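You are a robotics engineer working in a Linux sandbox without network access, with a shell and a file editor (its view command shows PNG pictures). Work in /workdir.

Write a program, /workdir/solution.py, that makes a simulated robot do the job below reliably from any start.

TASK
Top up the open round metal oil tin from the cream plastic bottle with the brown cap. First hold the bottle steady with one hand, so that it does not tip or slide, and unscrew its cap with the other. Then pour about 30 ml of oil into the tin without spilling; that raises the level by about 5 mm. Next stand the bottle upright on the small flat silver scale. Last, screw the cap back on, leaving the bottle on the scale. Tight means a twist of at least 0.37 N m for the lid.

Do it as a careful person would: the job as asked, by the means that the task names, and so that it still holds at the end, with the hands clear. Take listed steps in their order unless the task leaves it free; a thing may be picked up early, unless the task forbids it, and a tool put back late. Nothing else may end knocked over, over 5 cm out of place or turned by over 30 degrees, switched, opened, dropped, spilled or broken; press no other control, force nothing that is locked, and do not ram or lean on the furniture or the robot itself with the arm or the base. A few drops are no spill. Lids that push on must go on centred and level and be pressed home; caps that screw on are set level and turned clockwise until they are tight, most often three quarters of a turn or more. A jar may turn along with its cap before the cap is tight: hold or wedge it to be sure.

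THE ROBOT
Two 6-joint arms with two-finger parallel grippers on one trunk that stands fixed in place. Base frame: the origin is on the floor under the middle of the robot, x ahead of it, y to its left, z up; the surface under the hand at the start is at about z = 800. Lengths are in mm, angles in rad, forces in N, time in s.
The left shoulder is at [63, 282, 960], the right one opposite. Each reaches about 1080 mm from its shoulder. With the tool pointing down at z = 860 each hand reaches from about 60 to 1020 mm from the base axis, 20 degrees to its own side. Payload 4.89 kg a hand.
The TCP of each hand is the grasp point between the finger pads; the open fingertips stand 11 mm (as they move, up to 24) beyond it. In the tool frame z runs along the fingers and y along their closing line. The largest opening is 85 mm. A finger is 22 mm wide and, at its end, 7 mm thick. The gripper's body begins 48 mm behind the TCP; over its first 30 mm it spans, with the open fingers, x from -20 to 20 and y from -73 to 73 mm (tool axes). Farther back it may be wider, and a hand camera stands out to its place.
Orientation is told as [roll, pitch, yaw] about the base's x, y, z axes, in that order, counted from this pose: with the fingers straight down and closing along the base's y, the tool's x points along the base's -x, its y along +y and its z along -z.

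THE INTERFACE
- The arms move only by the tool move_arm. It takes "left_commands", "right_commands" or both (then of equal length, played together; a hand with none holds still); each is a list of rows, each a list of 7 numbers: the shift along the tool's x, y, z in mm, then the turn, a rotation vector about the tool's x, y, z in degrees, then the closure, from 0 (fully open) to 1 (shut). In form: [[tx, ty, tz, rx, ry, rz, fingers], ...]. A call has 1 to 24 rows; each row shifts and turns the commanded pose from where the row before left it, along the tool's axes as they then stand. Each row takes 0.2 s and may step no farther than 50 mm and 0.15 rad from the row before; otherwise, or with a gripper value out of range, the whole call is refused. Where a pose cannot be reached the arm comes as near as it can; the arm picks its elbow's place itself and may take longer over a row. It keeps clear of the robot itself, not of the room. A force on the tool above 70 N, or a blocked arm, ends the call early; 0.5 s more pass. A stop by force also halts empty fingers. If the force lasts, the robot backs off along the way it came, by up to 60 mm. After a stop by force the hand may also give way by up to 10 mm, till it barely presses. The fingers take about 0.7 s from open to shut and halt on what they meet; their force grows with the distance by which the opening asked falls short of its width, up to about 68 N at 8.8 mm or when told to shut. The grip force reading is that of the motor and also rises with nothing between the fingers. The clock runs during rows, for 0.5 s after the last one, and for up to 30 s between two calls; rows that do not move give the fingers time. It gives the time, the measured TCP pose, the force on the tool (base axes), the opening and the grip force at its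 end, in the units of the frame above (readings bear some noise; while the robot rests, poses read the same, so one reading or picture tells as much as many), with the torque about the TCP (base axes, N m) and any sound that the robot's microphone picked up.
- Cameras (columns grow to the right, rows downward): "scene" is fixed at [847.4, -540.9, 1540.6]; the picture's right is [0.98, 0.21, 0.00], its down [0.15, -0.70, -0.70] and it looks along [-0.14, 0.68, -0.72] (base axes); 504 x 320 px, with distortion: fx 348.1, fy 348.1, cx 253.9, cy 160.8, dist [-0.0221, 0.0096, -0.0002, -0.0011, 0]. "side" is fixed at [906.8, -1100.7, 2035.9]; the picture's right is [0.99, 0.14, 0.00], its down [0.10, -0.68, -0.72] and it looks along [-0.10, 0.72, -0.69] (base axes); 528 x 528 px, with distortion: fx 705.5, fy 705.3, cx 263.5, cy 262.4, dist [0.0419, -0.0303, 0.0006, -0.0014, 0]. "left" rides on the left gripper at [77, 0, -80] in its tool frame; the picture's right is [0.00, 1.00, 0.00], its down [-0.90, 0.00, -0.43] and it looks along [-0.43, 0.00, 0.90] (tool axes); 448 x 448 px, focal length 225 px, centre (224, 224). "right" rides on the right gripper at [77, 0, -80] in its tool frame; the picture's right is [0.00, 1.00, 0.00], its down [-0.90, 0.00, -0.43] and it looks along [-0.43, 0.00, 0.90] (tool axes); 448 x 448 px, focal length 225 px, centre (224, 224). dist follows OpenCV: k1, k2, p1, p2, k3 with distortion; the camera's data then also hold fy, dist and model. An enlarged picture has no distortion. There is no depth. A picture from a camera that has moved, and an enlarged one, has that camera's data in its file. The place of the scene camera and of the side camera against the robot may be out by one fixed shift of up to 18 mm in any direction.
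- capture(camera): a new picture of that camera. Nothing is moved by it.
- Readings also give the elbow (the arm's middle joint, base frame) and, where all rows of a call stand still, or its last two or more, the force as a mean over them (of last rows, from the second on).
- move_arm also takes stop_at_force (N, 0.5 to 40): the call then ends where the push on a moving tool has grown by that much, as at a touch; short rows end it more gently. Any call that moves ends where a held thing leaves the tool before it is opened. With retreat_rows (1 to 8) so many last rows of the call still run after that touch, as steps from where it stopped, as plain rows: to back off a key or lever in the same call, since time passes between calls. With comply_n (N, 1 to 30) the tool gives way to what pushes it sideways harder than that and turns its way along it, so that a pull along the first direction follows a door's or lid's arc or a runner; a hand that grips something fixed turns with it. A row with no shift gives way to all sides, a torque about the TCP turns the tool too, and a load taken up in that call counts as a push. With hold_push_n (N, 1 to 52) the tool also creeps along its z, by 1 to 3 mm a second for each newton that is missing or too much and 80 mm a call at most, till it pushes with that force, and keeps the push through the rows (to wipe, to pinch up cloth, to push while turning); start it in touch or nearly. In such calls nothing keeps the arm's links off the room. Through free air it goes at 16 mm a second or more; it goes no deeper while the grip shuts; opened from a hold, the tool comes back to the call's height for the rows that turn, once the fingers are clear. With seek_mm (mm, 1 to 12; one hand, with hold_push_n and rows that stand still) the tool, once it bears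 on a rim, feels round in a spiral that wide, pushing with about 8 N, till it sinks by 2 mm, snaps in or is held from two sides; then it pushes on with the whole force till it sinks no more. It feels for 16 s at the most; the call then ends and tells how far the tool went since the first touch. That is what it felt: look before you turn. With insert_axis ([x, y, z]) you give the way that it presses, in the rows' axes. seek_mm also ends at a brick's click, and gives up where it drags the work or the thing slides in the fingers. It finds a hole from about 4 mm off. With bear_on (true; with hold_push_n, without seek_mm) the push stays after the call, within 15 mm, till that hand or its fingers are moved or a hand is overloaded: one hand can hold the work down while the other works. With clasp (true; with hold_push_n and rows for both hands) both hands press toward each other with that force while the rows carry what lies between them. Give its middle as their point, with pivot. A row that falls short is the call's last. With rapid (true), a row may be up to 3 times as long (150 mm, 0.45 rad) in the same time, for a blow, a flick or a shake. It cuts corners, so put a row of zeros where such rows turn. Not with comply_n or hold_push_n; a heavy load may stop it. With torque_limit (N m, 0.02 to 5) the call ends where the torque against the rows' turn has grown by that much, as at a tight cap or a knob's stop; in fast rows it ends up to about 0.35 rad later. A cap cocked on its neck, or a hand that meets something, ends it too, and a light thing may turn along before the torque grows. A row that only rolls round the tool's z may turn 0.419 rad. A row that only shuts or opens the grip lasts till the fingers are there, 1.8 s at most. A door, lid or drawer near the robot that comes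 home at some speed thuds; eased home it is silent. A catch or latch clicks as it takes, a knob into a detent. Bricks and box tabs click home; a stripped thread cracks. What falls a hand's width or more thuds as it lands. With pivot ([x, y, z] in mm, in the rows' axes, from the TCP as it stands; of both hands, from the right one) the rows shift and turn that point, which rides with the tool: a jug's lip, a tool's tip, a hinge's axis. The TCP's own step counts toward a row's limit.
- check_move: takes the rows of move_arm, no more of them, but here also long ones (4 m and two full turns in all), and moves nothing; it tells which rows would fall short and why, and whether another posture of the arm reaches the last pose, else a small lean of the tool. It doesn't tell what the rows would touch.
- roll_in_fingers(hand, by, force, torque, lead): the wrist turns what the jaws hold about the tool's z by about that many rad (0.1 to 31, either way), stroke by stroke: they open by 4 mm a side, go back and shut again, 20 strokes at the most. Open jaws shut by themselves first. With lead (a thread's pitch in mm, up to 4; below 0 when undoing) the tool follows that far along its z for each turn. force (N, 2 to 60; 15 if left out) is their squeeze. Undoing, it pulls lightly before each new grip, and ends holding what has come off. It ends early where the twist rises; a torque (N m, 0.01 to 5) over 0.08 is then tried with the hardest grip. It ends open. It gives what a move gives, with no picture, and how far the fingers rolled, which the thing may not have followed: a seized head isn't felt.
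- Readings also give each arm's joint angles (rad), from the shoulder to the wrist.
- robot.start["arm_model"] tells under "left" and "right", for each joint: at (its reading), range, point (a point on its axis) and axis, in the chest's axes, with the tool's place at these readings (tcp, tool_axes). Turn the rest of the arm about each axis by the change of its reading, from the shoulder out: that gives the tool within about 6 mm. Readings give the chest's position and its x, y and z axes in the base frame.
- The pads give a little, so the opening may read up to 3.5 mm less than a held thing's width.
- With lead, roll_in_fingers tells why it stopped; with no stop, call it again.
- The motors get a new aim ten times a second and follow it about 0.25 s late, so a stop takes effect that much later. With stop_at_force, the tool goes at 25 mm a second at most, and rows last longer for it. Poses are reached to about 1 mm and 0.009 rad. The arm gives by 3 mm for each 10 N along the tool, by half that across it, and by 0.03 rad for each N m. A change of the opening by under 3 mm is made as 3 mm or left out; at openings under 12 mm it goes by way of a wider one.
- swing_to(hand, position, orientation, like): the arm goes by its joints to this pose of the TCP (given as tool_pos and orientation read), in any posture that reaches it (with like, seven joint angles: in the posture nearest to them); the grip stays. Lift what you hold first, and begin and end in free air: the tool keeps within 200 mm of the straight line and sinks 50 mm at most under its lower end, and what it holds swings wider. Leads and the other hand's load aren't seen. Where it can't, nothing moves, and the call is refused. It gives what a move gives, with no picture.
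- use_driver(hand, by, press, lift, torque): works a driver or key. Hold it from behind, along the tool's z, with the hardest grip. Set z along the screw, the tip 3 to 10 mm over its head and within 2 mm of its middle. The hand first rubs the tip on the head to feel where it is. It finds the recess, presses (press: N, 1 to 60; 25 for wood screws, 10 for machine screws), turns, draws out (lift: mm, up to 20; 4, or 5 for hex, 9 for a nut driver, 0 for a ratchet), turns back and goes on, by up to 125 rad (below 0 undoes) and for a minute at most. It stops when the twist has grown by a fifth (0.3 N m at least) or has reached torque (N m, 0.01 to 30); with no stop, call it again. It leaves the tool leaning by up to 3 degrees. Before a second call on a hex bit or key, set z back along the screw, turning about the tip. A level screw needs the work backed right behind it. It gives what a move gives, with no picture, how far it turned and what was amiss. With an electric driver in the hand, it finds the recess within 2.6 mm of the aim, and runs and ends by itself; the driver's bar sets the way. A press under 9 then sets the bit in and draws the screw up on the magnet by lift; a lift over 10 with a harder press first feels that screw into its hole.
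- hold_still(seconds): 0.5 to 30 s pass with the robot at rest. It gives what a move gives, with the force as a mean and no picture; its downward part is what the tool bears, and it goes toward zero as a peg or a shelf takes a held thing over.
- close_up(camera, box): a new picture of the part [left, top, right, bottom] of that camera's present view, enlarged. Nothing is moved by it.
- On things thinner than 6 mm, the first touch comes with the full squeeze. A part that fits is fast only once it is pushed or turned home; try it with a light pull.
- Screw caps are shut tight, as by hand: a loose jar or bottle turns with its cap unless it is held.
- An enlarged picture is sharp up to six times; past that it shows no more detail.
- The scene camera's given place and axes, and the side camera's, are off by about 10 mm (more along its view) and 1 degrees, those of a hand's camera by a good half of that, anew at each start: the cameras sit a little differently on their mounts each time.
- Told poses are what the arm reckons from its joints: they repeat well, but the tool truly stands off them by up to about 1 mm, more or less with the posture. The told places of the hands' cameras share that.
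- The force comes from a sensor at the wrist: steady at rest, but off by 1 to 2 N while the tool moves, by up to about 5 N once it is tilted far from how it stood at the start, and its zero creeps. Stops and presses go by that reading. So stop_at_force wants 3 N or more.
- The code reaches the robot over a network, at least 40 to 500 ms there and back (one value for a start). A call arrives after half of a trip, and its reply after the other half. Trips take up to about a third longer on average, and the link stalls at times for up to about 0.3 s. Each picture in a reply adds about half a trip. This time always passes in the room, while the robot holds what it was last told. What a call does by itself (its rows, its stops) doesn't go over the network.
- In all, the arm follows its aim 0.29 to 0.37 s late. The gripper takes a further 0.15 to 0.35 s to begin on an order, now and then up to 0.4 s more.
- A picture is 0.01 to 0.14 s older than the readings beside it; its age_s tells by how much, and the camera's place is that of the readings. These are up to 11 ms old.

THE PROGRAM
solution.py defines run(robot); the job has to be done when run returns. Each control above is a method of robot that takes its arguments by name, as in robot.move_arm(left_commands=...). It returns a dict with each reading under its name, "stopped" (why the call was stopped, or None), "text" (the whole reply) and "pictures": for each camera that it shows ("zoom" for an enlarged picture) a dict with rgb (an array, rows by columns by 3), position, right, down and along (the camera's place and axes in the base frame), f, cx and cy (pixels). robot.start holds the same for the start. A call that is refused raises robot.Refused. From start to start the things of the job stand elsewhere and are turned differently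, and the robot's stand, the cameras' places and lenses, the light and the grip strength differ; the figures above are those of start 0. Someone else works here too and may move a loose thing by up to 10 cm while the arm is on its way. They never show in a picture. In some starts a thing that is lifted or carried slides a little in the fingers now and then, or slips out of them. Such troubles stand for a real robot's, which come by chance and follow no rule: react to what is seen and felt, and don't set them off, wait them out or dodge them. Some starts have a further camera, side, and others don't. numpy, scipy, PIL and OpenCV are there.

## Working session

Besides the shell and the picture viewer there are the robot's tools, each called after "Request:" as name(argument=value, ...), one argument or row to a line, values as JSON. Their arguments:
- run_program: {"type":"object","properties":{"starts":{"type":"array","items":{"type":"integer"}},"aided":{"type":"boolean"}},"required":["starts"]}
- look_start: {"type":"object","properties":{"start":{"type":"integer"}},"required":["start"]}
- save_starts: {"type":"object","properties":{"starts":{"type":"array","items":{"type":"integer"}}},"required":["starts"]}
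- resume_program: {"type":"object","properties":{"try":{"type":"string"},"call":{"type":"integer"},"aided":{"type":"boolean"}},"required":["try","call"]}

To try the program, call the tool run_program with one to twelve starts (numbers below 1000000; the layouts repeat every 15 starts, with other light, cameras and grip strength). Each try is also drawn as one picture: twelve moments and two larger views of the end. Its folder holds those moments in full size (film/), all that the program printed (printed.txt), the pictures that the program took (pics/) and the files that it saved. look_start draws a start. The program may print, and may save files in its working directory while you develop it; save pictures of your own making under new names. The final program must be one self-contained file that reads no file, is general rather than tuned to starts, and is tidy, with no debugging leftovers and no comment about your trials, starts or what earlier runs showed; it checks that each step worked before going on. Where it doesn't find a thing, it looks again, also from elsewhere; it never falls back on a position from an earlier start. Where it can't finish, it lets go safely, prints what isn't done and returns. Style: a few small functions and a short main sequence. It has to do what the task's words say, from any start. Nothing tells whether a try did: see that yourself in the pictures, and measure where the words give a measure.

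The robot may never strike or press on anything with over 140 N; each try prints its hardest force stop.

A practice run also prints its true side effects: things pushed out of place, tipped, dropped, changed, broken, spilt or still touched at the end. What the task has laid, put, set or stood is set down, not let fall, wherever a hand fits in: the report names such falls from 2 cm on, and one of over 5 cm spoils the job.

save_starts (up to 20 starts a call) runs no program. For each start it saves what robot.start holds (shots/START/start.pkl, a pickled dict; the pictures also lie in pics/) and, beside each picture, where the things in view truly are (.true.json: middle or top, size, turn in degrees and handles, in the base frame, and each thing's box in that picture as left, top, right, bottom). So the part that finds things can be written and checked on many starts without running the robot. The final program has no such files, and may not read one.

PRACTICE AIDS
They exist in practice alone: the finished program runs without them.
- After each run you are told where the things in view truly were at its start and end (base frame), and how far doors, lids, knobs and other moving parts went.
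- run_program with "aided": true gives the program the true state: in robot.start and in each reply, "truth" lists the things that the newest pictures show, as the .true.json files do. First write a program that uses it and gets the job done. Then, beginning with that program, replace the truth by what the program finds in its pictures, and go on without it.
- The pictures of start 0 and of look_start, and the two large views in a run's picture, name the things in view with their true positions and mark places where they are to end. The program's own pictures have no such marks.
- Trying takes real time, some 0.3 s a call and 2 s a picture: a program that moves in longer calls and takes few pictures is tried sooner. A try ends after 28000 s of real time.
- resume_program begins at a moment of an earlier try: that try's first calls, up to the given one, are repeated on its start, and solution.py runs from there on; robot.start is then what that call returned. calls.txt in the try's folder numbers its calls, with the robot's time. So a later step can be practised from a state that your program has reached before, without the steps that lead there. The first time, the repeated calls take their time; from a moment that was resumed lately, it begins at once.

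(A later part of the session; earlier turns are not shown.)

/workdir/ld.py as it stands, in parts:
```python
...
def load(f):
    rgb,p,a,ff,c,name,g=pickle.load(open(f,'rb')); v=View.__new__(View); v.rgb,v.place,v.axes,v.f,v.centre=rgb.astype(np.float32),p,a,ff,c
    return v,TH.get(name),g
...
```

View /workdir/runs/048_start86/film.png

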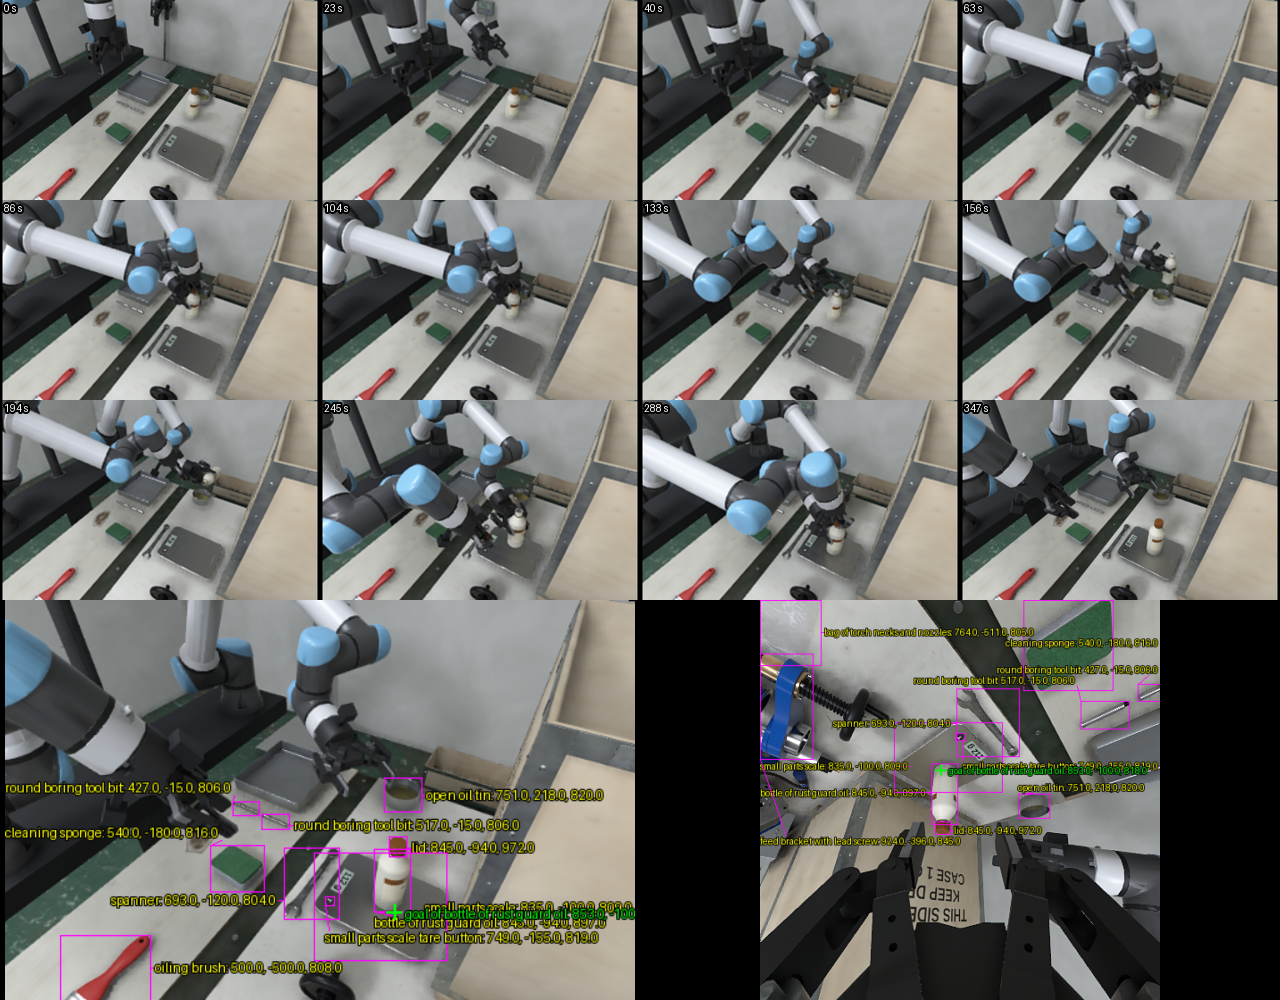

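```bash
cd /workdir; cmp solution.py src/final_v9.py && cmp solution.py runs/048_start86/solution.py && echo same; ls runs/048_start86/pics | sed -n '60,75p'; cat runs/048_start86/pics/$(ls runs/048_start86/pics | grep zoom.json | sed -n 20p); grep -n "open(\|pickle\|truth\|start 0\|trial" solution.py
```

```text
same
040_zoom.png
041_zoom.json
041_zoom.png
042_zoom.json
042_zoom.png
043_zoom.json
043_zoom.png
046_left.json
046_left.png
047_zoom.json
047_zoom.png
050_left.json
050_left.png
051_zoom.json
051_zoom.png
053_left.json
{"position": [619.6, 153.8, 1002.5], "right": [-0.428, -0.9038, 0.0011], "down": [-0.5253, 0.2476, -0.8141], "along": [0.7355, -0.3489, -0.5807], "f": 1325.5, "cx": 218.1, "cy": 607.2, "age_s": 0.026}
```

```bash
cd /workdir; python - <<'E'
import glob,json,collections,cv2,numpy as np
rows=[]
for s in (84,86,90,93):
    g=collections.defaultdict(list)
    for f in sorted(glob.glob(f'runs/048_start{s}/pics/*_zoom.json')):
        j=json.load(open(f)); g[(tuple(np.round(np.array(j['position'])/4)),round(j['f']/20))].append(f)
    fs=max(g.values(),key=len)
    ims=[cv2.resize(cv2.imread(f.replace('.json','.png')),(320,320)) for f in (fs[0],fs[-1])]
    for im,t in zip(ims,('before','after')): cv2.putText(im,f'{s} {t}',(4,18),0,0.6,(0,0,255),2)
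    rows.append(np.vstack(ims))
cv2.imwrite('my/levels.png',np.hstack(rows))
E
```

```text
(no output)
```

View /workdir/my/levels.png

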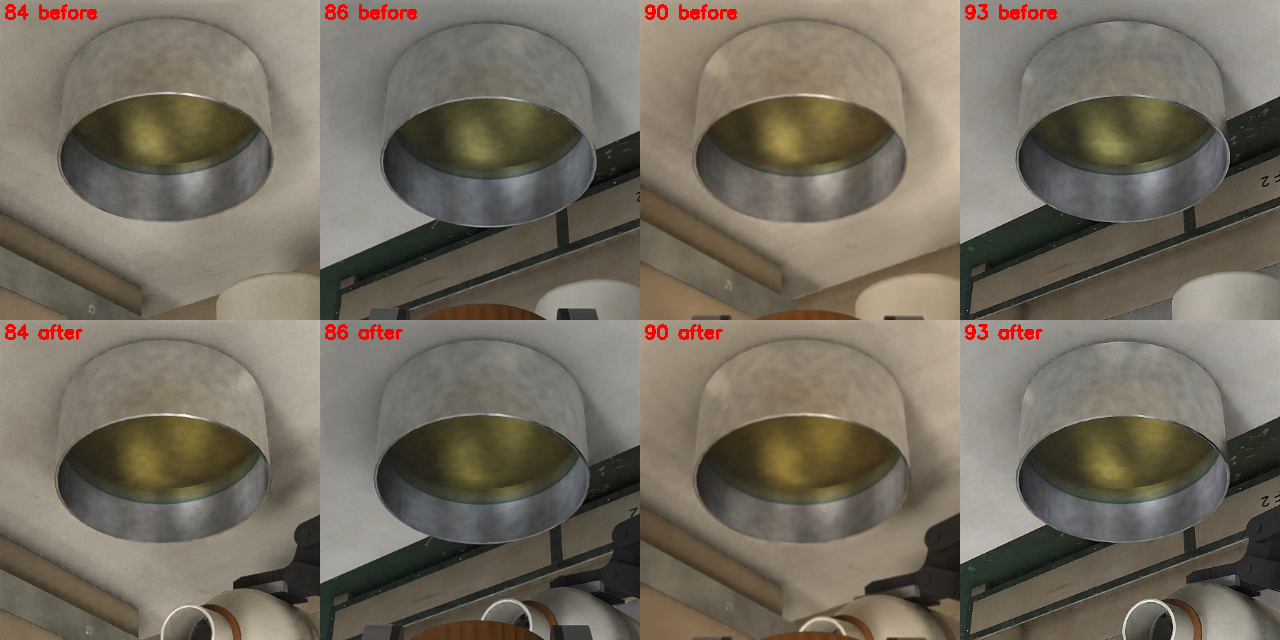

